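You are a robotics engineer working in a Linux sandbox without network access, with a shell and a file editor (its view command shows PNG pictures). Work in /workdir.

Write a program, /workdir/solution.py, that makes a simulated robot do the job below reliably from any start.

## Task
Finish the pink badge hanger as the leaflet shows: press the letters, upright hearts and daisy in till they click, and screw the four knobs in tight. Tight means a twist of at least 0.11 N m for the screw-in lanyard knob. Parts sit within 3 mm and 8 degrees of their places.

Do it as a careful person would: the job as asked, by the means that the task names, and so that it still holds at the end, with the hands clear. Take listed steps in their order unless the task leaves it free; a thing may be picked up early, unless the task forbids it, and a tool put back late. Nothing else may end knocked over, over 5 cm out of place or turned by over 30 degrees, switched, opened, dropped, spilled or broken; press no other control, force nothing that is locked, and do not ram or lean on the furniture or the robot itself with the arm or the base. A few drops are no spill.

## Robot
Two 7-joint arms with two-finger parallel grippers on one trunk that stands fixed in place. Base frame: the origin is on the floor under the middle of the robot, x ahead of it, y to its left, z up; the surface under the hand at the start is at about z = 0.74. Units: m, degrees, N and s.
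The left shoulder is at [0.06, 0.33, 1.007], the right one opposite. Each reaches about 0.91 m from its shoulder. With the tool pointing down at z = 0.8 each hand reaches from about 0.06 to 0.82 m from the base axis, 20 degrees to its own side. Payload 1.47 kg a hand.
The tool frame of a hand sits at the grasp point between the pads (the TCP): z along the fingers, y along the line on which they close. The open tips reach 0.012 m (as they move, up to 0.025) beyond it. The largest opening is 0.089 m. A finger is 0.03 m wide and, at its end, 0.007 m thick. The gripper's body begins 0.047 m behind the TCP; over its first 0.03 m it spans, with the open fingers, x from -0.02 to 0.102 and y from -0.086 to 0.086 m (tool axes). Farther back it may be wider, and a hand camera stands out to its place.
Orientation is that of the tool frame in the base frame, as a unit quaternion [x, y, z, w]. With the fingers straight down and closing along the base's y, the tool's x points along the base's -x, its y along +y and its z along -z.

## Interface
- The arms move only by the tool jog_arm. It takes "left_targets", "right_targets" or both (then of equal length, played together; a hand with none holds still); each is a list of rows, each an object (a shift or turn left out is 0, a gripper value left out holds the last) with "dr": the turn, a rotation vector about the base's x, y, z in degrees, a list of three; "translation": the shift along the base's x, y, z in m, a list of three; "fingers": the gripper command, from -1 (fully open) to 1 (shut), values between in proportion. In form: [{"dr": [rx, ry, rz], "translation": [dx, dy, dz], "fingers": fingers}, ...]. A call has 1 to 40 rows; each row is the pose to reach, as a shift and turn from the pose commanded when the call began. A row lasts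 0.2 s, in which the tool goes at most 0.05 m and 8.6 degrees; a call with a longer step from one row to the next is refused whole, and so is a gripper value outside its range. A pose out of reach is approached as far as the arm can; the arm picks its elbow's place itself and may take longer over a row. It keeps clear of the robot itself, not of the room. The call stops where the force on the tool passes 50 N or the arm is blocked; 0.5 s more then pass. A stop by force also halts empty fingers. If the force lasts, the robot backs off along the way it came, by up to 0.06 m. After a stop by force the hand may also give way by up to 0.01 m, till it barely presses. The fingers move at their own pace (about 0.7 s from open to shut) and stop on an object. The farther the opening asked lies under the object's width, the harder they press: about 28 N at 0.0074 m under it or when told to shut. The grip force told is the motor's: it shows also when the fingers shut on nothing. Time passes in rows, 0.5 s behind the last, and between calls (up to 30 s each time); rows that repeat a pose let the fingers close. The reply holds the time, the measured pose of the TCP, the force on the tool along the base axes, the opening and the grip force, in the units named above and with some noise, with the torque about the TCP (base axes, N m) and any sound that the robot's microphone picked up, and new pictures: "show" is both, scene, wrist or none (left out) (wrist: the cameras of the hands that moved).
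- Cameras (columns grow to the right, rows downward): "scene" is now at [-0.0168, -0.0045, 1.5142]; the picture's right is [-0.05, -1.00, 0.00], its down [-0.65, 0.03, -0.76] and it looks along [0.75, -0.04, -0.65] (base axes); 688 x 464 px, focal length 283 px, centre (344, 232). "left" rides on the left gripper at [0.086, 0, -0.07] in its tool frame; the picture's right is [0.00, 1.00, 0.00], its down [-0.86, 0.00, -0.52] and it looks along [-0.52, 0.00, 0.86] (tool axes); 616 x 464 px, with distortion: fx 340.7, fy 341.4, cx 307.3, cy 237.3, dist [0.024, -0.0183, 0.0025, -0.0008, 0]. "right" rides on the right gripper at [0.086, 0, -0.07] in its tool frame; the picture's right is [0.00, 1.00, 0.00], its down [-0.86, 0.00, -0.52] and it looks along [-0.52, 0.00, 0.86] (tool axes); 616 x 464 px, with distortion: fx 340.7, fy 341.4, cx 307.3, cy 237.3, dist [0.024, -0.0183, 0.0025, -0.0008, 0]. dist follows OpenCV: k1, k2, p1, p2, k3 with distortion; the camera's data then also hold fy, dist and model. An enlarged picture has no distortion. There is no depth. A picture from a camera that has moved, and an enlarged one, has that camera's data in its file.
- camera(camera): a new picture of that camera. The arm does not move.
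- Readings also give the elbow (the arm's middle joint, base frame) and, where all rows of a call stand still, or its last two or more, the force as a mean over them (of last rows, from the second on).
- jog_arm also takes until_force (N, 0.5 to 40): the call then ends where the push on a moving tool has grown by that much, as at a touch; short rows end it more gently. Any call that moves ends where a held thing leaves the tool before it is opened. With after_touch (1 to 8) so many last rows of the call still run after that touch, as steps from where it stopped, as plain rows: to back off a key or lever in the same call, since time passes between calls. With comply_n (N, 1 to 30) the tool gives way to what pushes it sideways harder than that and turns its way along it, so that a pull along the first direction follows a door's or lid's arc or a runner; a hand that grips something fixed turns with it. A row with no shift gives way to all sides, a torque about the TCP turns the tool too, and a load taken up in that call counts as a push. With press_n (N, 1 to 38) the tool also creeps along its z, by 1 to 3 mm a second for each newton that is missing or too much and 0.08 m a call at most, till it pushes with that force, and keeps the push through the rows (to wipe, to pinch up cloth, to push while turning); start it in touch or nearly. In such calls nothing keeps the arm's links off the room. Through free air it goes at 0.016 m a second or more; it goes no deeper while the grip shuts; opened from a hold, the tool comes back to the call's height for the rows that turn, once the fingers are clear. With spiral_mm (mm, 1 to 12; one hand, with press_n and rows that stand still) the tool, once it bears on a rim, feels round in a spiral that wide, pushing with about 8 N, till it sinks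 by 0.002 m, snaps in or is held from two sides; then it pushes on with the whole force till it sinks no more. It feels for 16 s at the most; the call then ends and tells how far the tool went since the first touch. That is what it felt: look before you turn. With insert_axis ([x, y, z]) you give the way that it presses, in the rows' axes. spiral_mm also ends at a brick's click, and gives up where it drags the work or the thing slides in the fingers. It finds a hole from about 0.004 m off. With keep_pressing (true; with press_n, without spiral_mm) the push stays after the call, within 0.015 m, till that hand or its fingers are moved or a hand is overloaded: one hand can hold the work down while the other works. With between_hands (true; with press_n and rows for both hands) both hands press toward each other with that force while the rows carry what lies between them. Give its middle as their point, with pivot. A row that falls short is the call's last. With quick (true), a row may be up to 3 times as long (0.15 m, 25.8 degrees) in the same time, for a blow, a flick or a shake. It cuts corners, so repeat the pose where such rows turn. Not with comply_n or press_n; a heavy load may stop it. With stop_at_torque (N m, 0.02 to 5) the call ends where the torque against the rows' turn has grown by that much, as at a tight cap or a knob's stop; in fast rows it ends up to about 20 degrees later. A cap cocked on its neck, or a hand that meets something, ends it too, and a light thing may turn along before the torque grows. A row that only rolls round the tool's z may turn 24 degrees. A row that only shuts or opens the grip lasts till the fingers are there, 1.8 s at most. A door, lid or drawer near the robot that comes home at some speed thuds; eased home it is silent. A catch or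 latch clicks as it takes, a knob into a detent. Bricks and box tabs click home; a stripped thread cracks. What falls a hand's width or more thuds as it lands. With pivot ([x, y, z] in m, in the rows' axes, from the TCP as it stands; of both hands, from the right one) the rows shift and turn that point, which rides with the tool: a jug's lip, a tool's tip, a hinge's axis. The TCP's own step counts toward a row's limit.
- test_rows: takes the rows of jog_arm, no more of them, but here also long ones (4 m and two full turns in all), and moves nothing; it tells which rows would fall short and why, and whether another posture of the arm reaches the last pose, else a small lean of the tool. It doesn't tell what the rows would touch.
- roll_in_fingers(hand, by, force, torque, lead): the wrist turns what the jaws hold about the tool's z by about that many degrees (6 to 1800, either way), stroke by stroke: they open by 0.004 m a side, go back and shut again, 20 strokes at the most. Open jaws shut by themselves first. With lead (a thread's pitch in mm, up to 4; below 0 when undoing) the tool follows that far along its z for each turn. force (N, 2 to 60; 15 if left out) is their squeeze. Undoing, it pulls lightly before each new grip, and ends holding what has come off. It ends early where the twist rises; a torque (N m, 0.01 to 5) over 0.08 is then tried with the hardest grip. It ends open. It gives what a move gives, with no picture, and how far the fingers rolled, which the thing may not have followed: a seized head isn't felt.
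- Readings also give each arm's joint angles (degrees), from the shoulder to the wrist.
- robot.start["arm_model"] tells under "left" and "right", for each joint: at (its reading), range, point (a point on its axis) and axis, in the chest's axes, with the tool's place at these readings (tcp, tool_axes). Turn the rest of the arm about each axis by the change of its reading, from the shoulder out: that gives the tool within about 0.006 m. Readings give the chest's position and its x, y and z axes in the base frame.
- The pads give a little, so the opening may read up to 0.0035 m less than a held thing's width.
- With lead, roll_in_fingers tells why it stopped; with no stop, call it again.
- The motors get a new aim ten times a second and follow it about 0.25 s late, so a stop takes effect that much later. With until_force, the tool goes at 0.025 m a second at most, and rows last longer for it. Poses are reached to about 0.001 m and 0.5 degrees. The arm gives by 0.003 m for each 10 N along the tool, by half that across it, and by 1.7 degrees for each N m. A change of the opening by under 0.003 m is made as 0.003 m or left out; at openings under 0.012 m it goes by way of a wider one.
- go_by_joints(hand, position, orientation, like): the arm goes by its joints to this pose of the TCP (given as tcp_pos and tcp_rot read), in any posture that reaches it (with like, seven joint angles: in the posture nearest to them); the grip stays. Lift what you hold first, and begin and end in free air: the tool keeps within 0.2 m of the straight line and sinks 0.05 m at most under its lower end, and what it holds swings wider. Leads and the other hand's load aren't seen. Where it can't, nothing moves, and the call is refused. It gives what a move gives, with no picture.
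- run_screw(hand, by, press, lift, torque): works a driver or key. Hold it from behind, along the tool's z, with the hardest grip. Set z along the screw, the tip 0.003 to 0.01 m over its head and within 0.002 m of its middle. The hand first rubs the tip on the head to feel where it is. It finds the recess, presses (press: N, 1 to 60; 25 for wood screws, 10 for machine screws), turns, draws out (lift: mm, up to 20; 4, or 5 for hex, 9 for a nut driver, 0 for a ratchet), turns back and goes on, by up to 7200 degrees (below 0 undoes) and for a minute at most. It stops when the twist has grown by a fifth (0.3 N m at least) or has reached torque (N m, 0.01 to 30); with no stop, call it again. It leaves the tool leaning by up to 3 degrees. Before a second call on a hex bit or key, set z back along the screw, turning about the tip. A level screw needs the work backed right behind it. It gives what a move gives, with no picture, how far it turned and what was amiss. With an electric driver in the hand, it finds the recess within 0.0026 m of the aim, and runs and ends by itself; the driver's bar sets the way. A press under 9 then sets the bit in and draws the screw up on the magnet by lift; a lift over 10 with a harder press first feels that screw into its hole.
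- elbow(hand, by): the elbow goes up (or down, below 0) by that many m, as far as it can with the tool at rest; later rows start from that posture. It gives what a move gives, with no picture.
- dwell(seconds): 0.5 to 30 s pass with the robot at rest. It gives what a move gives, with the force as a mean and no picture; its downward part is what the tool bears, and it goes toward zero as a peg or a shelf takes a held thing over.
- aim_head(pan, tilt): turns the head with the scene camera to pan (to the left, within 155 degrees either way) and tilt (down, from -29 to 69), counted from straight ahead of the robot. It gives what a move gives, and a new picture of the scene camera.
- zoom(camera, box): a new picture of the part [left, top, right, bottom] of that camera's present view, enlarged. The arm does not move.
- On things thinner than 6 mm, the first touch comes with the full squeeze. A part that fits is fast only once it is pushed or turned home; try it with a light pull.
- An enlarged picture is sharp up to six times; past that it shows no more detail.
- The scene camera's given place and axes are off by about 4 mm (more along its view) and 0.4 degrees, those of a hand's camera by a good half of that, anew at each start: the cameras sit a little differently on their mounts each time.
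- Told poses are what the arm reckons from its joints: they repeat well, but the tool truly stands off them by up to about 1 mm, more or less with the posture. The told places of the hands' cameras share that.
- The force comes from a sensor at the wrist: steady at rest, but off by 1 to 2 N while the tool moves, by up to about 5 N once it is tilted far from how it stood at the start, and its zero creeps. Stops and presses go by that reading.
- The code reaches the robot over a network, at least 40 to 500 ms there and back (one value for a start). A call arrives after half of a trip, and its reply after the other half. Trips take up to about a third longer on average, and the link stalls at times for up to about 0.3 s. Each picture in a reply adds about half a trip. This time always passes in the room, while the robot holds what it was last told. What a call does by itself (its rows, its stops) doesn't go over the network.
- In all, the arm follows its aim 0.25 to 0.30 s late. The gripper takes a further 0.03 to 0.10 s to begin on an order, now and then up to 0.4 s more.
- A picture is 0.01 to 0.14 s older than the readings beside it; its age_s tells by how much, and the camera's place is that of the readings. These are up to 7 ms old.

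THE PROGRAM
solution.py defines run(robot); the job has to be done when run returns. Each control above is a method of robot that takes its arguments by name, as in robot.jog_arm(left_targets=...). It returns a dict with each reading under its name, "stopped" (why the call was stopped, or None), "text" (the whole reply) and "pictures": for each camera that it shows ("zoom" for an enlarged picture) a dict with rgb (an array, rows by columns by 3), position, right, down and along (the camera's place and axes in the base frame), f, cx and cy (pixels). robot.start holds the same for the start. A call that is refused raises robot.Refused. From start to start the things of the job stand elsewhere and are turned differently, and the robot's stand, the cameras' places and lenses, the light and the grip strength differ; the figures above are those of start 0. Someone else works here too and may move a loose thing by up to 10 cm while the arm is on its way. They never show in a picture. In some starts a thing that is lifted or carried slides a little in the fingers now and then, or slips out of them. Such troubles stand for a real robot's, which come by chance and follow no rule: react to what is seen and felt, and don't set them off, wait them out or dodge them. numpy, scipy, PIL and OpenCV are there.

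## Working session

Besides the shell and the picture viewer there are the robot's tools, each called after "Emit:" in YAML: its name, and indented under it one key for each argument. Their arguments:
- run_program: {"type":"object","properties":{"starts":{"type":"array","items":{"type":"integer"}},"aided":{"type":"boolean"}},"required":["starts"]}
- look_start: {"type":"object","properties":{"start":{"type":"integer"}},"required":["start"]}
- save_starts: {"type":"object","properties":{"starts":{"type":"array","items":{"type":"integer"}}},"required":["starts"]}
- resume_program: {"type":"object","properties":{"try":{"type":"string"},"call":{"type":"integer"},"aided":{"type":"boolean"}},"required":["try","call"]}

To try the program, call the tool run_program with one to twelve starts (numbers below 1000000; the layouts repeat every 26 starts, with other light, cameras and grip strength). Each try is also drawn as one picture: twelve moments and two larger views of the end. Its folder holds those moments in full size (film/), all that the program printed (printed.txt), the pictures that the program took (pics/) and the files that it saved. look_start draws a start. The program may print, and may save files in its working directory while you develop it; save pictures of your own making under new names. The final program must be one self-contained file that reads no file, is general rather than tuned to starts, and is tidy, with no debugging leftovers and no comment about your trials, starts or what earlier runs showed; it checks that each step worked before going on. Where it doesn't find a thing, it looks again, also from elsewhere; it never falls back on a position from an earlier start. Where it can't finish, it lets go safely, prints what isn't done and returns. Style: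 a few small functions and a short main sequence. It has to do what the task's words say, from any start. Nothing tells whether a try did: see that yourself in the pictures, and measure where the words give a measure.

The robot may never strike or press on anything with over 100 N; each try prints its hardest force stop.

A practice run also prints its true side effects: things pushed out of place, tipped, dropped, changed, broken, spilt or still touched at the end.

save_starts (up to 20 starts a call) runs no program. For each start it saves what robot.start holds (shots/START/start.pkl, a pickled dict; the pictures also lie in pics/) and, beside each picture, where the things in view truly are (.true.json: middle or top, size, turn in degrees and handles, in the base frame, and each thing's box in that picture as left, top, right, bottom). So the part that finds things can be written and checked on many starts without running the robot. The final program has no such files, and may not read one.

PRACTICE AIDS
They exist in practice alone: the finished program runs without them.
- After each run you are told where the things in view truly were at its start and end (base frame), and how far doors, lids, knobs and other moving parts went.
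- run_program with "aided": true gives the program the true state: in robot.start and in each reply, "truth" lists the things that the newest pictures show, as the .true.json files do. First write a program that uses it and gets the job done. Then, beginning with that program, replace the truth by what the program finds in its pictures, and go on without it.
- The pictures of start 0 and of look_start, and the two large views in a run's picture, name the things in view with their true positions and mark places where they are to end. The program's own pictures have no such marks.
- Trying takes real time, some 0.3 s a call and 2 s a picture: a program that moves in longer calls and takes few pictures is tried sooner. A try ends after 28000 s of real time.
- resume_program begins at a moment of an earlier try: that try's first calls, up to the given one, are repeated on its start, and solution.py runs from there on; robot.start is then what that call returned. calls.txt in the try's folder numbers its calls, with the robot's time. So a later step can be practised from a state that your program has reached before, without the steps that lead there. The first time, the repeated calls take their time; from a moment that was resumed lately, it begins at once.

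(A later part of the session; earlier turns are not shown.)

```bash
cd /workdir && cp -r src dev/src_bak6 && cat src/7_rig.py src/5_arm.py
```

```text
# ---------------------------------------------------------------- the robot

def insist(stopped):
    if stopped:
        raise Trouble(f"the arm didn't get there: {stopped}")


class Rig:
    """The robot, with its latest readings, its cameras' corrections and the room that it has to keep clear of."""

    def __init__(self, robot):
        self.robot, self.state, self.heard = robot, robot.start, ""
        self.mount = dict.fromkeys(("scene", *SIDE), np.eye(4))
        self.lens = {camera: View(picture) for camera, picture in robot.start["pictures"].items()}
        self.seat = {hand: inv(self.tool(hand)) @ self.lens[hand].told for hand in SIDE}
        self.load = dict.fromkeys(SIDE, NOTHING)
        self.parked, self.room = set(), None

    def call(self, control, **arguments):
        """Runs a control and tells why it was stopped, if it was."""
        try:
            self.state = getattr(self.robot, control)(**arguments)
        except self.robot.Refused as reason:
            note("refused", control, str(reason)[:200], np.array(arguments.get("like", 0)), self.joints(arguments.get("hand", "left")) / DEG)  # dev
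            raise Trouble(f"{control} was refused: {reason}")
        self.heard += str(self.state.get("heard", ""))
        trace(self, control, arguments)  # dev
        return self.state["stopped"]

    def clicks(self):
        return self.heard.count("snap")

    def tool(self, hand):
        return pose(Rotation.from_quat(self.state[hand + "_tcp_rot"]).as_matrix(), self.state[hand + "_tcp_pos"])

    def joints(self, hand):
        return np.array(self.state[hand + "_joint angles"]) * DEG

    def width(self, hand):
        return self.state[hand + "_gripper_width"]

    def fingers(self, hand):
        """Points round each of the two fingers."""
        half, tip = self.width(hand) / 2, finger_tip(self.width(hand))
        return [apply(self.tool(hand), grid([-0.016, 0.016], [s * half, s * (half + 0.018)], [tip, -0.035])) for s in (1, -1)]

    def jog(self, hand, rows, **options):
        return self.call("jog_arm", **{hand + "_targets": rows}, **options)

    def open(self, hand, width):
        if abs(width - self.width(hand)) > MM:
            self.jog(hand, [{"fingers": float(np.clip(1 - 2 * width / FULL_OPENING, -1, 1))}])

    def line(self, hand, T, step=20 * MM, **options):
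        """Goes straight to a pose near by."""
        now = self.tool(hand)
        shift, spin = T[:3, 3] - now[:3, 3], rotvec(T[:3, :3] @ now[:3, :3].T) / DEG
        count = int(np.clip(max(norm(shift) / step, norm(spin) / 5) + 1, 1, 40))
        return self.jog(hand, [{"translation": (shift * k / count).tolist(), "dr": (spin * k / count).tolist()}
                               for k in range(1, count + 1)], **options)

    def shift(self, hand, by, step=20 * MM, **options):
        return self.line(hand, shifted(self.tool(hand), by), step, **options)

    def press(self, hand, force):
        """Pushes along the fingers, giving way sideways. The push stays till it is eased off by a smaller one."""
        return self.jog(hand, [{}] * 12, press_n=force, comply_n=2)

    def headroom(self, hand, T):
        """How high the gripper and its load are, at these poses, over anything that may lie or stand there."""
        points = np.concatenate([gripper_points(T, self.width(hand)), apply(T, self.load[hand])], -2)
        return np.minimum(self.room.above(points), points[..., 2] - self.room.deck).min(-1)

    def is_free(self, hand, route):
        """Whether the arm passes through free air from where it is through these joint angles."""
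        q = np.vstack([np.linspace(a, b, 40) for a, b in zip([self.joints(hand), *route], route)])
        tools, elbow, wrist = forward(hand, q)
        leeway = self.room.leeway(hand, elbow, wrist)
        return leeway.min() > min(-0.02, leeway[0] - 0.005) and self.headroom(hand, tools[3:]).min() > 0

    def route_to(self, hand, poses, bends):
        """A free route to the first pose, in a posture that serves for the others too. Tries so many bent ones."""
        now = self.joints(hand)
        (q, *_), costs = postures(hand, np.array(poses), self.room, 1, 0)
        cost = costs[0] + costs[1:].mean(0) + 0.4 * norm(q - now, axis=1)
        goals = q[np.argsort(cost)[:np.isfinite(cost).sum():4][:15]]
        routes = [[goal] for goal in goals]
        routes += [[np.clip((now + goal) / 2 + RANDOM.normal(0, spread, 7), *0.9 * LIMITS), goal]
                   for spread in np.linspace(0.15, 0.7, bends) for goal in goals[::4]]
        return next((route for route in routes if self.is_free(hand, route)), None)

    def go(self, hand, q, splits=3):
        """Goes to these joint angles, in halves if the whole way is refused."""
        T = forward(hand, q)[0]
        try:
            return self.call("go_by_joints", hand=hand, position=T[:3, 3].tolist(), like=(q / DEG).tolist(),
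                             orientation=Rotation.from_matrix(T[:3, :3]).as_quat().tolist())
        except Trouble:
            if not splits:
                raise
            return self.go(hand, (self.joints(hand) + q) / 2, splits - 1) or self.go(hand, q, splits - 1)

    def swing(self, hand, T, *onward):
        """Rises over all parts, goes across by the joints, and comes down gently to T, ready for the onward poses."""
        for height in (0.015, 0.04, 0.07, 0.11, 0.16):
            lack = np.clip(height - self.headroom(hand, np.array([self.tool(hand), T])), 0, 0.25)
            insist(lack[0] > 5 * MM and self.shift(hand, lack[0] * UP))
            route = self.route_to(hand, [shifted(T, lack[1] * UP), T, *onward], 40 * (height > 0.05))
            if route:
                note("  bent route", height) if route[1:] else None  # dev
                for q in route:
                    insist(self.go(hand, q))
                self.call("dwell", seconds=0.5)
                return insist(lack[1] and self.line(hand, T, 5 * MM, until_force=5))
        raise Trouble(f"the {hand} arm has no free way")

    def travel(self, hand, *poses):
        """Goes to a pose once the other arm is out of the way."""
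        self.park(*(set(SIDE) - {hand}))
        self.parked.discard(hand)
        self.swing(hand, *poses)

    def park(self, *hands):
        for hand in set(hands) - self.parked:
            y = 0.43 if hand == "left" else self.room.wall + 0.25
            self.swing(hand, pose(turn(2, SIDE[hand] * np.pi / 2) @ turn(0, np.pi), [0.33, y, 1.0]))
            self.parked.add(hand)

    def effort(self, hand, tools):
        """How awkward and far it is for the hand to go to each of these poses."""
        q, cost = postures(hand, tools, self.room)
        return (cost + 0.25 * norm(q - self.joints(hand), axis=-1)).min(1) + 2 * (hand in self.parked)

    def handiest(self, tools, extra=0):
        """The hand and the one of these poses that cost least to go to and to rise from."""
        costs = np.array([self.effort(hand, tools) + reach_cost(hand, tools, self.room) / 2 + extra for hand in SIDE])
        if not np.isfinite(costs).any():
            raise NoGrip("no hand gets there")
        h, i = np.unravel_index(costs.argmin(), costs.shape)
        return list(SIDE)[h], tools[i]

    def aims(self, hand, point, distance, direction):
        """Tool poses for looking at a point about that way, each with its cost and the hand."""
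        tools = pose(DOWNWARD, point - DOWNWARD @ (CAMERA + distance * CAMERA_AXIS))
        cost = self.effort(hand, tools) + 25 * (1 - DOWNWARD @ CAMERA_AXIS @ unit(direction))
        good = np.isfinite(cost) & (self.room.clearance(tools, FULL_OPENING) > 35 * MM) & (self.headroom(hand, tools) > 0)
        return [(c, hand, tool) for c, tool in zip(cost[good], tools[good])]

    def look_at(self, hands, point, distance, direction=-UP):
        """Brings the handiest of these hands' cameras over a point."""
        aims = sorted((aim for hand in hands for aim in self.aims(hand, point, distance, direction)), key=lambda aim: aim[0])
        for _, hand, tool in aims[:12:3]:
            with suppress(Trouble):
                self.travel(hand, tool)
                self.open(hand, FULL_OPENING)
                return hand
        raise Trouble("no hand's camera gets there")

    def view(self, camera, points=None):
        """A new picture, enlarged to the points if any are given."""
        if points is None:
            return View(self.robot.camera(camera=camera)["pictures"][camera], self.mount[camera])
        return View(self.robot.zoom(camera=camera, box=self.frame(camera, points))["pictures"]["zoom"], self.mount[camera])

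    def frame(self, camera, points):
        lens = self.lens[camera]
        lens.pose = (self.tool(camera) @ self.seat[camera] if camera in SIDE else lens.told) @ self.mount[camera]
        uv, size = lens.project(points), np.array(lens.rgb.shape[1::-1])
        half = np.clip(np.max(np.ptp(uv, axis=0) / size), 1 / 6, 0.99) * size / 2
        centre = np.clip((uv.min(0) + uv.max(0)) / 2, half, size - half)
        return np.r_[centre - half, centre + half].astype(int).tolist()


def ball(point, radius):
    return point + radius * unit(grid(*[[-1.0, 0, 1]] * 3))


# ---------------------------------------------------------------- the arms and the room

SIDE = {"left": 1.0, "right": -1.0}
LIMITS = np.array([[-175, -116, -175, -3, -175, -95, -175], [175, 118, 175, 181, 175, 178, 175]]) * DEG
UPPER_ARM, FOREARM, HAND = np.array([[52.5, 0, 293], [-77.5, 0, 342.5], [-76, 0, 246.8]]) * MM
CAMERA, CAMERA_AXIS = np.array([0.086, 0, -0.07]), unit(np.array([-0.52, 0, 0.86]))
FULL_OPENING, PAD_WIDTH, GAP, WRIST_RADIUS = 88.8 * MM, 30 * MM, 3 * MM, 112 * MM


def downward_turns():
    """Orientations of the tool that point straight down or lean to any side."""
    yaw, lean, side = grid(np.arange(0, 360, 30), [0, 15, 31, 45], np.arange(0, 360, 45)).T * DEG
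    return (turn(2, yaw) @ turn(0, np.pi) @ turn(2, side) @ turn(1, lean) @ turn(2, -side))[(lean > 0) | (side == 0)]


DOWNWARD = downward_turns()


def shoulder(hand):
    return np.array([0.06, 0.33 * SIDE[hand], 1.007])


def forward(hand, q):
    """The tool's pose, the elbow and the wrist for joint angles."""
    q = np.moveaxis(q * [-SIDE[hand], 1, -SIDE[hand], 1, -SIDE[hand], 1, -SIDE[hand]], -1, 0)
    upper = turn(2, q[0]) @ turn(1, q[1]) @ turn(2, q[2])
    fore = upper @ turn(1, q[3])
    last = fore @ turn(2, q[4]) @ turn(1, q[5])
    elbow = shoulder(hand) + upper @ UPPER_ARM
    wrist = elbow + fore @ FOREARM
    return pose(last @ turn(2, q[6] + np.pi), wrist + last @ HAND), elbow, wrist


def postures(hand, T, room, step=6, reserve=1):
    """Joint angles for tool poses, by steps of the last joint, and how awkward each is (infinite if it won't do).

    The reserve keeps farther from all limits, so that a planned pose can still be corrected.
    """
    s, q7 = -SIDE[hand], np.tile(np.arange(-164, 165, step), 2) * DEG
    last = T[..., None, :3, :3] @ turn(2, -s * q7 - np.pi)
    wrist = T[..., None, :3, 3] - last @ HAND
    reach, a, b = wrist - shoulder(hand), norm(UPPER_ARM), norm(FOREARM)
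    q4 = np.arccos(np.clip((np.sum(reach ** 2, -1) - a * a - b * b) / (2 * a * b), -1, 1))
    q4 += np.arctan2(*UPPER_ARM[::2]) - np.arctan2(*FOREARM[::2])
    x4, _, z4 = np.moveaxis(FOREARM + UPPER_ARM @ turn(1, q4), -1, 0)
    x6, y6, z6 = np.moveaxis(np.einsum("...ji,...j->...i", last, reach), -1, 0)
    cosine = z4 / np.hypot(x6, z6)
    q6 = np.repeat([1, -1], len(q7) // 2) * np.arccos(np.clip(cosine, -1, 1)) - np.arctan2(x6, z6)
    q5 = np.arctan2(0, x4) - np.arctan2(y6, x6 * np.cos(q6) + z6 * np.sin(q6))
    upper = last @ turn(1, -q6) @ turn(2, -q5) @ turn(1, -q4)
    lean = np.where(upper[..., 0, 2] - upper[..., 2, 0] < 0, -1, 1)
    q1 = np.arctan2(lean * upper[..., 1, 2], lean * upper[..., 0, 2])
    q3 = np.arctan2(lean * upper[..., 2, 1], -lean * upper[..., 2, 0])
    q2 = lean * np.arccos(np.clip(upper[..., 2, 2], -1, 1))
    q = (np.stack([s * q1, q2, s * q3, q4, s * q5, q6, q7 + 0 * q1], -1) + np.pi) % (2 * np.pi) - np.pi
    elbow = shoulder(hand) + upper @ UPPER_ARM
    spare = np.minimum(q - LIMITS[0], LIMITS[1] - q).min(-1)
    stretch, leeway = norm(reach, axis=-1), room.leeway(hand, elbow, wrist)
    cost = 3 * (1.3 - elbow[..., 2]) + 0.3 * q[..., 4] ** 2 + 3 * np.maximum(0.45 - spare, 0)
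    cost += 2 * np.clip(0.35 - q[..., 5], 0, 0.7) + 40 * np.maximum(stretch - 0.61, 0)
    good = (spare > (6 + 6 * reserve) * DEG) & (stretch < 0.646 - 0.009 * reserve) & (leeway > 0.02 * reserve - 0.012)
    return q, np.where(good & (abs(cosine) < 1), cost, np.inf)


def way_in(tool):
    """The most upward direction in which the pads slide clear of what is between them."""
    return unit(UP - tool[..., 2, 1, None] * tool[..., :3, 1])


def reach_cost(hand, T, room):
    """How awkward it is to be at these tool poses and to rise from them."""
    risen = shifted(T, 0.045 * way_in(T) + 0.075 * UP)
    free = room.clearance(shifted(risen, np.array([0.01, -0.02, 0])), 0.05) > 0
    return np.where(free, postures(hand, np.array([T, risen]), room)[1].mean(0).min(-1), np.inf)


def finger_tip(width):
    """How far the fingers reach beyond the TCP at an opening."""
    return np.sqrt((56.4 * MM) ** 2 - ((width - 17 * MM) / 2) ** 2) - 31 * MM


def gripper_model():
    """Points on the gripper as rows of (x, y, z, y's share of the opening, z's share of the tip, room to keep)."""
    pad = np.vstack([grid(np.linspace(-15, 15, 5), [0, 10], [0]), grid([-15, 15], [0, 10], [-7, -15, -26, -39])])
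    finger = np.vstack([grid([-8, 8], [16], [-9, -22]), grid([-13, 13], [20], [-36, -48])])
    linkage = grid([-15, 15], [52], [-38, -60])
    body = np.vstack([grid([-25, 25], [0, 18, 36, 50], [-47]), grid([-38, 38], [0, 25, 50], [-75, -150]),
                      grid([-58], [0, 25], [-82, -120]), [(55, 13, -62), (75, 13, -62), (100, 13, -65), (111, 13, -78),
                                                          (111, 13, -98)], grid([-45, 45], [45], [-200, -290])])
    half = np.vstack([np.c_[points * MM, np.tile(rest, (len(points), 1))] for points, rest in (
        (pad, (0.5, 1, 0)), (finger, (0.5, 1, 2 * MM)), (linkage, (0.44, 0, 4 * MM)), (body, (0, 0, 7 * MM)))])
    return np.vstack([half, half * [1, -1, 1, -1, 1, 1]])


GRIPPER = gripper_model()


def gripper_points(T, width):
    """The gripper at these poses, as it holds that width or opens by the gap, lowered by the room to keep."""
    width = np.asarray(width)[..., None]
    points = np.stack(np.broadcast_arrays(GRIPPER[:, 0], GRIPPER[:, 1] + GRIPPER[:, 3] * width,
                                          GRIPPER[:, 2] + GRIPPER[:, 4] * finger_tip(width)), -1)
    return apply(T, points) - GRIPPER[:, 5:] * UP


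class Room:
    """The heights of the table, the board and the parts, all grown sideways by a margin."""
    CORNER, SIZE, MARGIN = np.array([0.0, -1.0]), (1100, 1900), np.array([-1.5, 1.5])

    def __init__(self, board, parts):
        self.board, self.wall, self.deck = board, board[1, 3] + WALL * MM, board[2, 3] + DECK * MM
        self.map = np.full(self.SIZE, board[2, 3] + TABLE * MM, np.float32)
        foot, right, left, height, lean = LEAFLET
        blocks = [(x0, x1, *sorted((y0 * s, y1 * s)), top) for x0, x1, y0, y1, top in BLOCKS for s in (1, -1)]
        blocks += [(foot - 7 + h * lean - min(h / 4, 20), 600, right - 10, left + 10, TABLE + h + 5) for h in range(0, height, 5)]
        blocks += [(-600, 600, LEFT_END + 20, 1200, 140), (-600, 600, -1200, WALL + 10, 2000)]
        for x0, x1, y0, y1, top in blocks:
            corners = grid([x0, x1] + self.MARGIN, [y0, y1] + self.MARGIN, [0])[[0, 1, 3, 2]] * MM
            cv2.fillConvexPoly(self.map, self.cells(apply(board, corners))[:, ::-1].copy(), board[2, 3] + top * MM)
        for part in parts:
            points = apply(part.pose, part.shape.surface)
            for (row, column), z in zip(self.cells(points).tolist(), points[:, 2]):
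                patch = self.map[max(row - 3, 0):row + 4, max(column - 3, 0):column + 4]
                np.maximum(patch, z, out=patch)

    def cells(self, points):
        return ((points[..., :2] - self.CORNER) / MM + 0.5).astype(np.int32)

    def above(self, points):
        """How high the points are over what lies under them."""
        return points[..., 2] - looked_up(self.map, self.cells(points))

    @cached_property
    def wrist_floor(self):
        """The lowest that the wrist's middle may come, cm by cm."""
        spread = np.hypot(*np.mgrid[-11:12, -11:12]) * 0.01
        cap = np.sqrt(np.maximum(WRIST_RADIUS ** 2 - spread ** 2, 0))
        coarse = self.map.reshape(self.SIZE[0] // 10, 10, -1, 10).max((1, 3))
        return ndimage.grey_dilation(coarse, footprint=spread < WRIST_RADIUS, structure=cap)

    def clearance(self, T, width):
        """The height to spare under the gripper at these poses."""
        return self.above(gripper_points(T, width)).min(-1)

    def leeway(self, hand, elbow, wrist):
        """By how much elbow and wrist keep off the wall, the table, the trunk and the other arm's side."""
        floor = looked_up(self.wrist_floor, self.cells(wrist) // 10)
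        return np.min([elbow[..., 1] - self.wall - 0.155, elbow[..., 1] * SIDE[hand] - 0.12, elbow[..., 2] - 1.0,
                       wrist[..., 1] - self.wall - 0.12, wrist[..., 1] * SIDE[hand] + 0.19, wrist[..., 0] - 0.2,
                       wrist[..., 2] - floor], 0)
```

```bash
cd /workdir && cat src/6_plan.py src/8_board.py src/9_survey.py
```

```text
# ---------------------------------------------------------------- planning grips and stops on the way

Stop = namedtuple("Stop", "role pose")  # role: "place" on the plaque, or "table" for taking the part anew
REGRIP_COST = 6.0
MOST_DROP = {"source": 0.8 * MM, "place": 3.6 * MM, "table": 12 * MM}  # how much too high a part may be let go


class Grips:
    """Ways to pinch a shape across its outline or by its faces: tool poses in its frame, by orientation and by offset."""
    PITCHES = np.arange(-180, 180, 10) * DEG
    OFFSETS = grid(np.linspace(-10, 10, 9), [0], [-3, -1.5, 0, 1.5, 3, 5, 8, 11]) * MM

    def __init__(self, shape):
        if shape.rings:
            rim, levels = shape.points[shape.is_body & (shape.points[:, 2] == 0)], np.linspace(0, THICKNESS, 7)
            rim = np.vstack([rim, np.c_[shape.rings[0], 0 * shape.rings[0][:, 0]]])
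        else:
            (radius, low), (_, high) = np.array(KNOB_PROFILE[5:7]) * MM
            rim, levels = grid([-2.5 * MM, 0, 2.5 * MM], [-radius, radius], [0]), np.linspace(low, high, 7)
        patch = np.linspace(-3, 3, 3) * MM
        ends = grid(patch, [0], [shape.points[:, 2].min(), shape.points[:, 2].max()])
        ways = [self.across(ends @ frame, patch, frame) for frame in turn(0, np.array([90, -90]) * DEG)]
        angles = np.arange(0, 360 / shape.symmetry, 7.5 if shape.family == "letter" else 11.25) * DEG
        ways += [self.across(rim @ frame, levels, frame) for frame in turn(2, angles)]
        self.pose, self.width, self.cost, self.lever = (np.concatenate(column) for column in zip(*ways))
        useful = np.isfinite(self.cost).any(1)
        for name, column in vars(self).items():
            setattr(self, name, column[useful])

    def across(self, rim, levels, frame):
        """The grips that close along the frame's y: their poses, widths, weakness and lever on the pegs."""
        low, high = rim[:, 1].min(), rim[:, 1].max()
        sides = [rim[abs(rim[:, 1] - y) < 0.3 * MM, 0] for y in (low, high)]
        centre = np.array([np.mean([(x.min(), x.max()) for x in sides]), (low + high) / 2, levels.mean()])
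        R = turn(1, self.PITCHES + np.pi)
        tips = centre + self.OFFSETS @ R.transpose(0, 2, 1)
        holds, starts, ends = [], [], []
        for x in sides:
            touch = (grid(x, [0], levels) - tips[:, :, None]) @ R[:, None]
            depth = np.minimum(PAD_WIDTH / 2 - abs(touch[..., 0]), -touch[..., 2]).reshape(tips.shape[:2] + (len(x), -1))
            holds.append(np.clip(depth.max(2) / (4 * MM), 0, 1).mean(-1))
            starts.append(np.where(depth.max(3) > MM, x, 1).min(-1))
            ends.append(np.where(depth.max(3) > MM, x, -1).max(-1))
        hold, start, end = np.min(holds, 0), np.max(starts, 0), np.min(ends, 0)
        skew = np.maximum(start - end, 0) / (high - low)
        breadth = np.max(np.subtract(ends, starts), 0).clip(0)
        cost = 1.5 / np.maximum(hold, 0.01) + 15 * skew + 1.5 / (1 + breadth / (5 * MM)) + 40 * abs(self.OFFSETS[:, 0])
        poses = pose(frame) @ pose(R[:, None], tips - R[:, None, :, 2] * finger_tip(high - low))
        return (np.float32(poses), np.full(hold.shape, high - low), np.where((hold > 0.2) & (skew < 0.16), cost, np.inf),
                abs(start + end) / 2)


grips_of = lru_cache(None)(Grips)


@lru_cache(None)
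def laying_poses(shape):
    """Poses for letting go of the shape on the level z = 0: steady ones, and those from which a flat one tips face up."""
    centre = shape.corner + np.argwhere(shape.solid).mean(0) * shape.CELL
    hull = ConvexHull(shape.points - centre)
    corners, found = hull.points[hull.vertices], []

    def leaning(sides, leans):
        return turn(2, np.array(sides) * DEG)[:, None] @ turn(1, np.array(leans) * DEG) @ UP

    def height(up):
        return np.max(-up @ corners.T, -1)

    def is_steady(up):
        return height(leaning(range(0, 360, 20), (7, 14, 21)) @ facing(up).T).min() > height(up) * (1 if shape.rings else 0.99)

    def tips_face_up(side):
        return np.diff(height(leaning(range(side - 30, side + 31, 5), (45, 55)))).min() > 0.3 * MM

    steady = filter(is_steady, -hull.equations[np.argsort(-hull.equations[:, 3]), :3])
    sides = filter(tips_face_up, range(0, 360, 30)) if shape.family in ("letter", "daisy") else []
    for up in [*steady, *(leaning([side], [45])[0, 0] for side in sides)]:
        useful = up[2] > 0.7 or abs(up[2]) < 0.2
        if useful and all(np.max(shape.twins[:, :3, :3] @ up @ T[2, :3]) < 0.95 for T in found):
            found.append(pose(facing(up).T, height(up) * UP - centre @ facing(up)))
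    return found


def free_spot(room):
    """The freest spot on the table that both arms reach well."""
    spots = grid([0.35, 0.32, 0.38], [0, 0.04, -0.04, 0.08, -0.08, 0.12, -0.12], [room.board[2, 3] + TABLE * MM])
    around = grid(np.arange(-70, 71, 5), np.arange(-70, 71, 5), [1]) * MM
    return spots[np.sum((room.above(spots[:, None] + around) < 0) / np.sum(around ** 2, 1), 1).argmin()]


def pose_costs(room, grips, T, drop):
    """The cost of each grip with each hand on a part at pose T, and the height to spare there and on the way in."""
    cost = np.full((2,) + grips.cost.shape, np.inf, np.float32)
    slope, sideways = -grips.pose[:, 0, :3, 2] @ T[2, :3], abs(grips.pose[:, 0, :3, 1] @ T[2, :3])
    downward = (slope > np.cos(72 * DEG)) & (sideways < np.sin(48 * DEG))
    spare = np.where(np.isfinite(grips.cost) & downward[:, None], np.inf, -np.inf)
    for back in (0, 8 * MM, 18 * MM):
        pending = np.argwhere((spare > -drop) & ((sideways[:, None] > 0.15) | (back == 0)))
        for k in map(tuple, np.array_split(pending.T, len(pending) // 800 + 1, 1)):
            tools = T @ grips.pose[k]
            spare[k] = np.minimum(spare[k], room.clearance(shifted(tools, back * way_in(tools)), grips.width[k]))
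    i = np.flatnonzero(spare.max(1) > -drop)
    tight = np.where(spare[i] > -drop, 0.4 * np.maximum(2.5 - spare[i] / MM, 0), np.inf)
    tools = T @ grips.pose[i, (tight + grips.cost[i]).argmin(1)]
    for h, hand in enumerate(SIDE):
        cost[h, i] = (reach_cost(hand, tools, room) + 4 * (1 - slope[i]) + 3 * sideways[i] ** 2)[:, None] + tight
    return cost, spare


class Access:
    """What it costs, by hand and grip, to bring a part to a stop and to take it from there.

    A heart has one round peg, so it may go into its hole at any turn and be set upright with a second grip.
    """

    def __init__(self, room, shape, grips, stop):
        any_turn = stop.role == "place" and shape.kind == "heart"
        self.stop, self.twins = stop, pose(turn(2, np.arange(12) * np.pi / 6)) if any_turn else shape.twins
        drop = MOST_DROP[stop.role]
        costs, spare = map(np.array, zip(*(pose_costs(room, grips, stop.pose @ twin, drop) for twin in self.twins)))
        if stop.role == "place":
            costs += 0.2 * grips.lever / MM + 4 * (1 + grips.pose[..., 2, 2]) + np.clip(-spare[:, None] / MM, 0, 9)
            costs[1:] += 2 * REGRIP_COST * any_turn
        self.take = np.where(spare[:, None] > -MOST_DROP["source"], costs, np.inf).min(0) + grips.cost
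        if stop.role == "table":
            finger_beneath = ((stop.pose @ self.twins)[:, 2, :3] @ grips.pose[:, 0, :3, 1].T) ** 2
            costs += 100 * finger_beneath[:, None, :, None]
        self.bring, self.twin = costs.min(0), costs.argmin(0)

    def best(self, take, onward=0):
        """The least cost of getting here and onward, with the (hand, orientation, offset) and the stop that it is for."""
        total = take + self.bring + onward
        choice = np.unravel_index(total.argmin(), total.shape)
        return total[choice], choice, Stop(self.stop.role, self.stop.pose @ self.twins[self.twin[choice]])


def table_options(room, shape, grips, take, place, whim):
    """The best way to each stop on the table. Where no grip leads on to the place, the more upright is the better."""
    spot, last = free_spot(room), Access(room, shape, grips_of(shape), place)
    for T in laying_poses(shape) if np.isfinite(last.bring).any() else []:
        for yaw in np.arange(0, 360, {"heart": 30, "knob": 45}.get(shape.kind, 90)) * DEG:
            stop = Stop("table", pose(turn(2, yaw), spot) @ T)
            way = Access(room, shape, grips_of(shape), stop)
            onward = REGRIP_COST + min(last.best(way.take)[0], 45 - 15 * T[2, 2]) + RANDOM.uniform(0, whim)
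            yield (way if grips is grips_of(shape) else Access(room, shape, grips, stop)).best(take, onward)


def best_stop(room, shape, grips, take, place, detour, whim=0):
    """The (hand, orientation, offset) among the grips, and the stop for it, that lead to the place most easily."""
    options = [] if detour else [Access(room, shape, grips, place).best(take)]
    if np.isfinite(take).any() and (detour or options[0][0] > take.min() + REGRIP_COST + 6):
        options += table_options(room, shape, grips, take, place, whim)
    cost, choice, stop = min(options, key=lambda option: option[0], default=(np.inf, None, place))
    note("  best stop", stop.role, cost, stop.pose[:3, 3], stop.pose[2, 2])  # dev
    if not np.isfinite(cost):
        raise NoGrip(f"no grip will do for the {shape.kind}")
    return choice, stop


def plan_move(room, part, place, detour, whim):
    """The hand, its pose on the part, and the stop to take it to. With a whim, other grips get a chance."""
    grips = grips_of(part.shape)
    source = Access(room, part.shape, grips, Stop("source", part.pose))
    take = source.take + RANDOM.uniform(0, whim, source.take.shape[:2] + (1,))
    choice, stop = best_stop(room, part.shape, grips, take, place, detour, whim)
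    grip = source.twins[source.twin[choice]] @ grips.pose[choice[1:]]
    return list(SIDE)[choice[0]], grip, Stop(stop.role, stop.pose @ grips.pose[choice[1:]] @ inv(grip))


def plan_onward(room, hand, held, width, place, detour):
    """The best stop for a part as it now sits in the hand."""
    grip = SimpleNamespace(pose=inv(held.pose)[None, None], width=np.full((1, 1), width), cost=np.zeros((1, 1)), lever=0)
    take = np.where(np.array(list(SIDE)) == hand, 0, np.inf)[:, None, None]
    return best_stop(room, held.shape, grip, take, place, detour)[1]


# ---------------------------------------------------------------- the plaque's holes

def plaque_holes():
    return np.vstack([peg_centres(kind) + np.array([x, y, 0]) * MM for kind, x, y in PLACES])


def dark_dots(view, low, high, step=0.5 * MM):
    """The pixels of the round holes that show on a level rectangle, given by two corners."""
    x, y = (np.arange(a, b, step) for a, b in zip(low[:2], high[:2]))
    plane = grid(x, y, [low[2]]).reshape(len(x), len(y), 3)
    red = view.sample(view.project(plane), 0.5 * step * view.scale((low + high) / 2))[..., 0]
    ground = cv2.morphologyEx(red, cv2.MORPH_CLOSE, np.ones((int(11 * MM / step) | 1,) * 2, np.uint8))
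    dark = (1 - red / np.maximum(ground, 1)) * (ground > 50)
    found = []
    for column, row, across, down, _ in cv2.connectedComponentsWithStats(np.uint8(dark > 0.3))[2][1:]:
        if min(row, column) > 2 and 2.5 * MM < min(across, down) * step and max(across, down) * step < 10.5 * MM:
            window = np.s_[row - 2:row + down + 2, column - 2:column + across + 2]
            points, weight = plane[window].reshape(-1, 3), np.clip(dark[window] / dark[window].max() - 0.35, 0, 0.3).ravel()
            narrow, wide = np.sqrt(np.linalg.eigvalsh(np.cov(points[:, :2].T, aweights=weight)))
            if max(0.78 * wide, 1.05 * MM) < narrow < 2.1 * MM:
                found.append(np.average(points, 0, weight))
    found = np.reshape(found, (-1, 3))
    return view.project(found[view.shows(found, 6)])


def match_holes(view, holes, within):
    """Which of these holes (all on one level) show, and at which pixels, if they are that far off at the most."""
    pixels = dark_dots(view, holes.min(0) - [0.02, 0.02, 0], holes.max(0) + [0.02, 0.02, 0])
    if len(pixels) == 0:
        return np.zeros(0, int), pixels
    offsets = view.on_level(pixels, holes[0, 2]) - holes[:, None]
    offsets = offsets[np.arange(len(holes)), (nearest := norm(offsets, axis=-1).argmin(1))]
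    near = np.flatnonzero(norm(offsets, axis=1) < within)
    if len(near) > 2:
        near = near[norm(offsets[near] - np.median(offsets[near], 0), axis=1) < 3 * MM]
    return near, pixels[nearest[near]]


def find_board(view):
    """The board's rough pose from the pattern of the plaque's holes, if enough of it shows."""
    pixels = dark_dots(view, np.array([0.3, -0.65, PLAQUE_HEIGHT]), np.array([0.85, 0.55, PLAQUE_HEIGHT]), MM)
    best = (10, None)
    if len(pixels) > best[0]:
        dots = view.on_level(pixels, PLAQUE_HEIGHT)
        for R in turn(2, np.arange(-12, 13, 2) * DEG):
            offsets = (dots[:, None] - plaque_holes() @ R.T).reshape(-1, 3)
            misfit = norm(offsets[:, None] - offsets, axis=-1) / (5 * MM)
            votes = np.maximum(1 - misfit ** 2, 0).sum(1)
            if votes.max() > best[0]:
                best = (votes.max(), pose(R, offsets[misfit[votes.argmax()] < 1].mean(0)))
    return best[1]


def nudge(x):
    return pose(Rotation.from_rotvec(x[3:]).as_matrix(), x[:3])


def calibrate(views, board, leeway):
    """The camera's mount and the board's pose that fit the plaque's holes best."""
    holes = plaque_holes()
    matches = [match_holes(view, apply(board, holes), 12 * MM) for view in views]

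    def misfit(x):
        T, errors = board @ nudge(np.r_[x[6:9], 0, 0, x[9]]), []
        for view, (shown, pixels) in zip(views, matches):
            view.pose = view.told @ nudge(x[:6])
            errors.append((view.project(apply(T, holes[shown])) - pixels).ravel())
        return np.concatenate(errors + [x[:3] / (6 * MM), x[3:6] / 0.008, x[6:] / leeway])

    x = least_squares(misfit, np.zeros(10), x_scale=MM, loss="soft_l1", f_scale=0.3).x
    return nudge(x[:6]), board @ nudge(np.r_[x[6:9], 0, 0, x[9]])


def sight_holes(views, holes, target):
    """Where the target pose is, going by those holes round it that show."""
    holes = holes[norm(holes - target[:3, 3], axis=1) < 0.16]
    matches = [match_holes(view, holes, 8 * MM) for view in views]
    local = apply(inv(target), holes)
    noise = 0.3 + norm(local, axis=1, keepdims=True) / 0.15

    def misfit(x):
        errors = [((view.project(apply(target @ nudge(x), local[shown])) - pixels) / noise[shown]).ravel()
                  for view, (shown, pixels) in zip(views, matches)]
        return np.concatenate(errors + [x / [3 * MM, 3 * MM, MM, 0.003, 0.003, 0.005]])

    note("  holes shown", *[len(m[0]) for m in matches], "nearest", [int(norm(local[m[0]], axis=1).min(initial=1) / MM) for m in matches], *[keep("holes", view, target=target) for view in views])  # dev
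    return target @ nudge(least_squares(misfit, np.zeros(6), x_scale=MM, loss="soft_l1").x)


# ---------------------------------------------------------------- finding the parts

def standing_out(colour, free):
    """For each family of parts, how far each spot of a picture (2 mm to the pixel) stands out in its way."""
    colour = np.log(colour + 10)
    red, green, blue = np.moveaxis(colour, -1, 0)
    drab = free & (green - red >= np.percentile((green - red)[free], 60))
    r, g, b = np.moveaxis(colour - np.median(colour[drab], 0), -1, 0) * free
    hue = abs(r - g) + abs(g - b)

    def over_ground(tint, size):
        return tint - (cv2.medianBlur(np.uint8(np.clip(tint * 50 + 128, 0, 255)), size) - 128.0) / 50

    return {"letter": np.minimum(over_ground(-np.maximum(r, g), 55), 0.9) - 1.2 * np.maximum(r - b - 0.1, 0),
            "heart": over_ground(r - np.maximum(g, b), 31), "daisy": over_ground(np.minimum(r, g) - b, 31),
            "knob": 1.5 * np.minimum(over_ground(np.minimum(g, b), 31), np.minimum(g, b) + 0.15) - np.maximum(hue - 0.15, 0)}


def spots_in(view, board, covered):
    """The (strength, family, point) of what may be loose parts, leaving out the leaflet and the covered things."""
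    corner = np.array([-330, WALL + 30, -10]) * MM
    x, y = np.arange(0, 670, 2), np.arange(0, LEFT_END - WALL - 45, 2)
    plane = apply(board, corner + grid(x, y, [0]) * MM).reshape(len(x), len(y), 3)
    foot, right, left, _, lean = LEAFLET
    leaflet = apply(board, np.array([(x, y, TABLE + h) for h in (0, 130) for x in (foot + h * lean, 450) for y in (right, left)]) * MM)
    free, eye = np.uint8(view.shows(plane)), apply(inv(board), view.eye[None])[0] - corner
    for thing in [leaflet] + covered:
        rays = apply(inv(board), thing) - corner - eye
        shadow = eye - rays * eye[2] / np.minimum(rays[:, 2:], -0.01)
        cv2.fillConvexPoly(free, cv2.convexHull(np.int32(shadow[:, 1::-1] / (2 * MM))), 0)
    free = cv2.erode(free, np.ones((5, 5), np.uint8)) > 0
    if not free.any():
        return []
    spots = []
    for family, score in standing_out(view.sample(view.project(plane), MM * view.scale(board[:3, 3])), free).items():
        score = cv2.GaussianBlur(np.float32(np.maximum(score, 0) * free), (0, 0), 5 if family == "letter" else 3)
        peaks = (score == ndimage.maximum_filter(score, 19 if family == "letter" else 15)) & (score > 0.15)
        spots += [(strength, family, point) for strength, point in zip(score[peaks], plane[peaks])]
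    return spots
```

```bash
cd /workdir && grep -n -i "pressed\|fingertips at\|=== DONE" runs/018_start111/log.txt | head -50; cat dev/prs.py; cd dev && python prs.py 18 | tail -40
```

```text
62:[155 292s]   fingertips at [0.33 0.1  0.85] left
63:[156 295s]   pressed 24 [-1.0, 0.8, 23.4] snap
64:[158 299s] === DONE B
77:[186 358s]   fingertips at [0.09 0.27 0.16] right
78:[187 362s]   pressed 24 [-1.2, -2.0, 22.8] snap
79:[189 366s] === DONE A
91:[214 414s]   fingertips at [-0.2  -0.83 -0.25] right
92:[215 418s]   pressed 24 [-2.9, -1.3, 24.5] snap
93:[217 422s] === DONE D
113:[258 503s]   fingertips at [ 0.05 -0.59  0.12] right
114:[259 505s]   pressed 24 [0.0, -0.5, 0.8] snap
115:[261 509s] === DONE G
127:[286 558s]   fingertips at [0.68 0.11 0.15] right
128:[287 561s]   pressed 24 [-1.8, -1.2, 23.1] snap
129:[289 565s] === DONE E
141:[316 619s]   fingertips at [0.15 0.56 0.12] right
142:[317 622s]   pressed 24 [-1.5, -1.1, 23.9] snap
143:[319 625s] === DONE S
163:[362 705s]   fingertips at [ 0.47  0.13 -0.2 ] right
164:[363 708s]   pressed 24 [-2.8, -1.6, 24.0] snap
165:[365 712s] === DONE heart
178:[391 764s]   fingertips at [-0.24 -0.06 -0.1 ] right
179:[392 767s]   pressed 24 [-2.9, -0.5, 24.9] snap
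180:[394 772s] === DONE heart
192:[419 820s]   fingertips at [0.5  0.23 0.3 ] right
193:[420 823s]   pressed 24 [-1.3, -1.9, 22.3] snap
194:[422 828s] === DONE daisy
213:[464 1061s]   fingertips at [-0.39  0.46 -0.3 ] left
214:[465 1063s] === DONE knob
235:[506 1286s]   fingertips at [-0.19  0.48 -1.3 ] right
236:[507 1287s] === DONE knob
255:[543 1508s]   fingertips at [ 0.01  0.38 -1.3 ] right
256:[544 1509s] === DONE knob
298:[634 1816s]   fingertips at [-0.11 -0.01 -1.  ] right
299:[635 1817s] === DONE knob
import re,glob,sys,numpy as np,collections
out=collections.defaultdict(list)
for f in sorted(glob.glob('../runs/0%s_*/trace.txt'%sys.argv[1])):
    L=[l for l in open(f) if l[0]=='#']; k=0
    def P(l): 
        m=re.search(r' p \[(.*?)\] F \[(.*?)\] M \[(.*?)\] w (\S+)',l); return np.array(m[1].split(),float),np.array(m[2].split(','),float),float(m[4])*1000
    for a,b,c in zip(L,L[1:],L[2:]):
        if "'press_n': 24" in b:
            (p0,F0,w0),(p1,F1,w1),(p2,F2,w2)=P(a),P(b),P(c)
            out[round(w0/4)*4].append((round(w1-w0,1),*(p1-p0).round(1),*F1,f[8:20],b[:5]))
for k,v in sorted(out.items()):
    A=np.array([x[:7] for x in v],float); print(k,len(v),'dw pct',np.percentile(A[:,0],[0,5,50,95,100]).round(1),'side move',np.percentile(np.hypot(A[:,1],A[:,2]),[50,95,100]).round(1),'dz',np.percentile(A[:,3],[0,50,100]),'Fside',np.percentile(np.hypot(A[:,4],A[:,5]),[50,95,100]).round(1),'Fz',np.percentile(A[:,6],[0,5,50,100]))
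    for x in sorted(v,key=lambda x:-np.hypot(x[1],x[2]))[:3]: print('     ',*x)
0 36 dw pct [0. 0. 0. 0. 0.] side move [0.4 0.9 1.3] dz [-1.6 -1.3 -1. ] Fside [1.4 3.  3.2] Fz [21.7  22.25 23.5  25.2 ]
      0.0 1.3 0.1 -1.2 -1.0 -0.7 23.2 018_start122 #433 
      0.0 1.0 0.2 -1.5 -1.0 0.9 23.9 018_start119 #482 
      0.0 0.9 -0.2 -1.3 -2.9 -0.5 24.9 018_start111 #392 
16 48 dw pct [-8.4 -7.3  0.2  1.2  1.3] side move [0.7 1.9 2.1] dz [-2.3  -1.55 -1.1 ] Fside [1.6 3.1 4.2] Fz [21.8  22.07 23.6  25.3 ]
      0.9 2.1 0.1 -1.5 -0.6 0.0 22.2 018_start119 #284 
      -1.2 2.1 0.0 -2.3 -0.3 -0.9 23.0 018_start127 #144 
      -2.6 1.9 0.0 -1.7 -1.5 -0.3 23.3 018_start119 #340 
32 24 dw pct [-8.  -3.4 -2.8 -0.6  5.4] side move [1.8 2.8 3.1] dz [-2.5  -1.35 -1.  ] Fside [1.3 2.  2.1] Fz [ 0.8   22.915 24.35  24.8  ]
      -8.0 3.0 0.7 -1.0 0.0 -0.5 0.8 018_start111 #259 
      -3.0 2.8 0.3 -1.4 -1.1 -0.6 24.6 018_start112 #364 
      -2.4 2.8 0.0 -1.1 -0.2 -0.4 22.9 018_start120 #282 
```

```bash
cd /workdir && cat src/2_outlines.py | cut -c1-200 | head -60; cat dev/devlog.py
```

```text
# Face outlines in tenths of a mm (x: upward on the plaque, y: left; origin between the pegs). "|" starts a hole.
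OUTLINES = {
    "B": """
        243,69 228,83 208,88 195,85 184,79 178,72 173,61 169,58 -165,59 -171,61 -184,79 -195,86 -213,88
        -230,82 -240,71 -246,57 -247,33 -257,7 -258,-141 -256,-181 -247,-215 -233,-243 -209,-274 -180,-297
        -146,-313 -111,-321 -74,-320 -45,-314 -7,-296 20,-276 56,-293 78,-299 100,-302 123,-301 146,-296
        168,-288 187,-278 215,-255 234,-232 248,-205 256,-174 258,-142 258,1 256,15 249,33 247,55 | -51,-59
        -48,-63 -47,-155 -52,-178 -62,-192 -77,-202 -95,-205 -113,-201 -122,-195 -130,-188 -139,-168
        -141,-61 | 139,-59 141,-142 139,-161 134,-171 123,-180 109,-185 95,-184 78,-173 73,-165 70,-155
        69,-61 74,-58""",
    "A": """
        -52,-66 -55,-70 -99,-89 -114,-76 -129,-69 -136,-69 -155,-78 -166,-90 -170,-100 -171,-115 -172,-206
        -168,-225 -159,-236 -147,-244 -133,-247 -119,-244 -104,-234 -93,-213 311,-52 326,-40 339,-19 342,-8
        342,0 342,8 339,19 326,40 311,52 -93,213 -104,234 -119,244 -133,247 -147,244 -159,236 -168,225
        -172,206 -171,115 -170,100 -166,90 -155,78 -136,69 -129,69 -114,76 -99,89 -55,70 -52,66 | 66,-24
        66,24 126,0""",
    "D": """
        226,-217 241,-188 250,-162 255,-134 257,-106 256,7 247,34 247,53 244,64 238,75 229,82 211,88 197,86
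        182,77 171,59 163,58 -169,58 -180,75 -186,80 -199,87 -209,88 -221,86 -230,82 -243,68 -247,55 -248,33
        -255,15 -257,0 -257,-118 -250,-164 -234,-206 -210,-241 -180,-271 -142,-299 -103,-318 -78,-326
        -48,-333 -20,-336 21,-336 68,-328 96,-320 124,-308 165,-284 197,-255 | 141,-61 141,-110 138,-128
        135,-139 124,-160 109,-179 88,-195 67,-206 41,-215 19,-219 -15,-220 -43,-215 -73,-204 -98,-188
        -115,-173 -129,-154 -138,-131 -141,-115 -142,-62 -138,-58 57,-57 136,-58""",
    "G": """
        257,3 255,32 251,53 238,88 214,128 180,164 156,183 136,194 101,211 50,225 28,228 -3,229 -30,228
        -56,223 -105,209 -139,193 -181,163 -200,144 -215,126 -229,105 -240,83 -252,47 -256,23 -257,-5
        -255,-29 -250,-52 -239,-84 -229,-103 -213,-127 -199,-144 -178,-164 -139,-190 -106,-207 -75,-212
        -15,-216 4,-211 19,-201 31,-186 37,-170 38,-32 35,-20 30,-10 22,1 0,15 -10,18 -28,19 -48,12 -62,1
        -75,-18 -79,-38 -78,-86 -105,-72 -124,-51 -134,-32 -140,-8 -140,11 -135,33 -121,58 -105,75 -90,86
        -57,103 -31,110 2,112 33,109 63,101 90,86 114,66 127,48 135,32 140,14 140,-10 135,-28 128,-44
        115,-63 95,-83 88,-94 84,-108 81,-129 86,-145 93,-155 113,-169 127,-175 149,-176 175,-167 209,-165
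        220,-160 230,-151 236,-139 237,-128 236,-119 230,-102 240,-82 249,-57 255,-30""",
    "E": """
        240,80 230,89 220,94 208,95 197,94 187,88 180,82 173,72 171,59 168,56 -165,56 -171,59 -173,71
        -183,85 -193,92 -204,95 -214,95 -224,92 -233,87 -242,77 -246,66 -248,32 -255,13 -258,-5 -257,-244
        -253,-262 -239,-294 -228,-304 -217,-308 -128,-309 -110,-304 -101,-296 -95,-287 -91,-269 -93,-259
        -98,-249 -104,-242 -115,-235 -124,-233 -138,-232 -141,-228 -141,-65 -139,-61 -63,-61 -58,-201
        -56,-216 -50,-230 -35,-248 -14,-258 0,-259 13,-258 32,-250 42,-242 49,-232 58,-212 59,-62 136,-60
        141,-228 138,-233 119,-238 108,-249 102,-263 99,-276 100,-282 116,-300 126,-306 135,-309 211,-309
        222,-307 231,-302 240,-294 244,-286 255,-256 258,-237 257,2 254,16 247,32 247,64""",
    "S": """
        257,15 252,45 243,75 229,102 206,132 182,151 158,165 125,175 98,177 65,173 37,163 8,144 -14,123
        -33,96 -49,59 -64,-30 -74,-47 -87,-58 -102,-60 -120,-51 -127,-43 -133,-33 -140,-10 -140,11 -133,34
        -123,49 -101,67 -93,76 -84,96 -81,113 -83,131 -91,145 -101,153 -123,164 -133,166 -149,166 -172,158
        -207,157 -219,152 -227,145 -233,135 -237,122 -232,98 -241,79 -250,53 -255,28 -257,-1 -255,-28
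        -247,-60 -233,-93 -214,-121 -201,-135 -184,-149 -160,-164 -129,-174 -100,-177 -70,-174 -36,-163
        -11,-147 12,-126 32,-98 49,-60 65,31 79,51 88,58 98,61 107,60 114,56 128,44 138,20 141,-4 138,-23
        130,-40 122,-50 99,-69 88,-87 82,-119 83,-128 87,-139 100,-152 121,-162 133,-165 153,-165 174,-158
        200,-157 217,-153 230,-141 237,-126 237,-113 232,-97 242,-77 252,-47 257,-13""",
    "heart": """
        -132,0 -101,-35 8,-135 23,-143 46,-148 66,-147 81,-142 96,-135 112,-120 123,-102 128,-86 130,-67
        123,-38 108,-15 90,0 108,15 123,38 130,67 128,86 123,102 112,120 96,135 81,142 66,147 46,148 23,143
        8,135 -101,35""",
}
import time,pickle,numpy as np
np.set_printoptions(precision=2,suppress=True,linewidth=200)
S={'n':0,'clock':0,'k':0}
def note(*a):
    with open('log.txt','a') as f: print('[%d %.0fs]'%(S['n'],S['clock']),*[('%.2f'%x if isinstance(x,(float,np.floating)) else x) for x in a],file=f)
def trace(rig,control,args):
    S['n']+=1; st=rig.state; S['clock']=st['clock']; h=args.get('hand') or ('left' if 'left_targets' in args else 'right')
    with open('trace.txt','a') as f:
        print('#%d'%S['n'],control,h,{k:v for k,v in args.items() if 'targets' not in k and k not in('like','orientation','position','hand')},'t=%.1f'%st['clock'],'p',np.array(st[h+'_tcp_pos'])*1000,'F',st[h+'_force'],'M',st[h+'_ft_torque'],'w',st[h+'_gripper_width'],'stop',str(st['stopped'])[:150],file=f)
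        for l in st['text'].split('\n'):
            if l.split(':')[0] not in st and l.strip() and 'joints allow' not in l and 'as much as was asked' not in l: print('     ',l[:600],file=f)
        for k in st:
            if k not in S.setdefault('keys',set(st)) and 'mean force' not in k and 'stopped in' not in k and 'joints allow' not in k: print('      KEY',k,st[k],file=f)
def keep(name,view,**extra):
    import cv2
    S['k']+=1; d={k:v for k,v in vars(view).items() if k not in('cache','rgb')}; d['jpg']=cv2.imencode('.jpg',view.rgb[:,:,::-1],[1,97])[1]
    for k,v in extra.items():
        if k=='parts': v=[(p[0].kind,p[1]) for p in v]
        d[k]=v
    pickle.dump(d,open('k%03d_%s.pkl'%(S['k'],name),'wb'))
    return 'k%03d'%S['k']
    
_trace=trace
def trace(rig,control,args):
    _trace(rig,control,args)
    if S['clock']>LIMIT: raise RuntimeError('dev time limit')
LIMIT=3800
def dump(name,bench,**extra):
    rig=bench.rig
    d=dict(board=bench.board,loose=[(p.shape.kind,p.pose) for p in bench.loose],fixed=[(p.shape.kind,p.pose) for p in bench.fixed],mount=rig.mount,parked=rig.parked,q={h:rig.joints(h) for h in ('left','right')},**extra)
    pickle.dump(d,open('%s.pickle'%name,'wb'))
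def hook(g,bench):
    import os
    s=int(os.getcwd().split('start')[-1]); n=0
    if s in (104,112,119):
        bench.survey(); done=[]
        for part in list(bench.loose):
            if n<4 and part.shape.family not in done:
                try: g['push'](bench,part); n+=1; done.append(part.shape.family); note('PUSHED from',g['middle'](part)*1000)
                except g['Trouble'] as e: note('PUSHFAIL',part.shape.kind,e)
```

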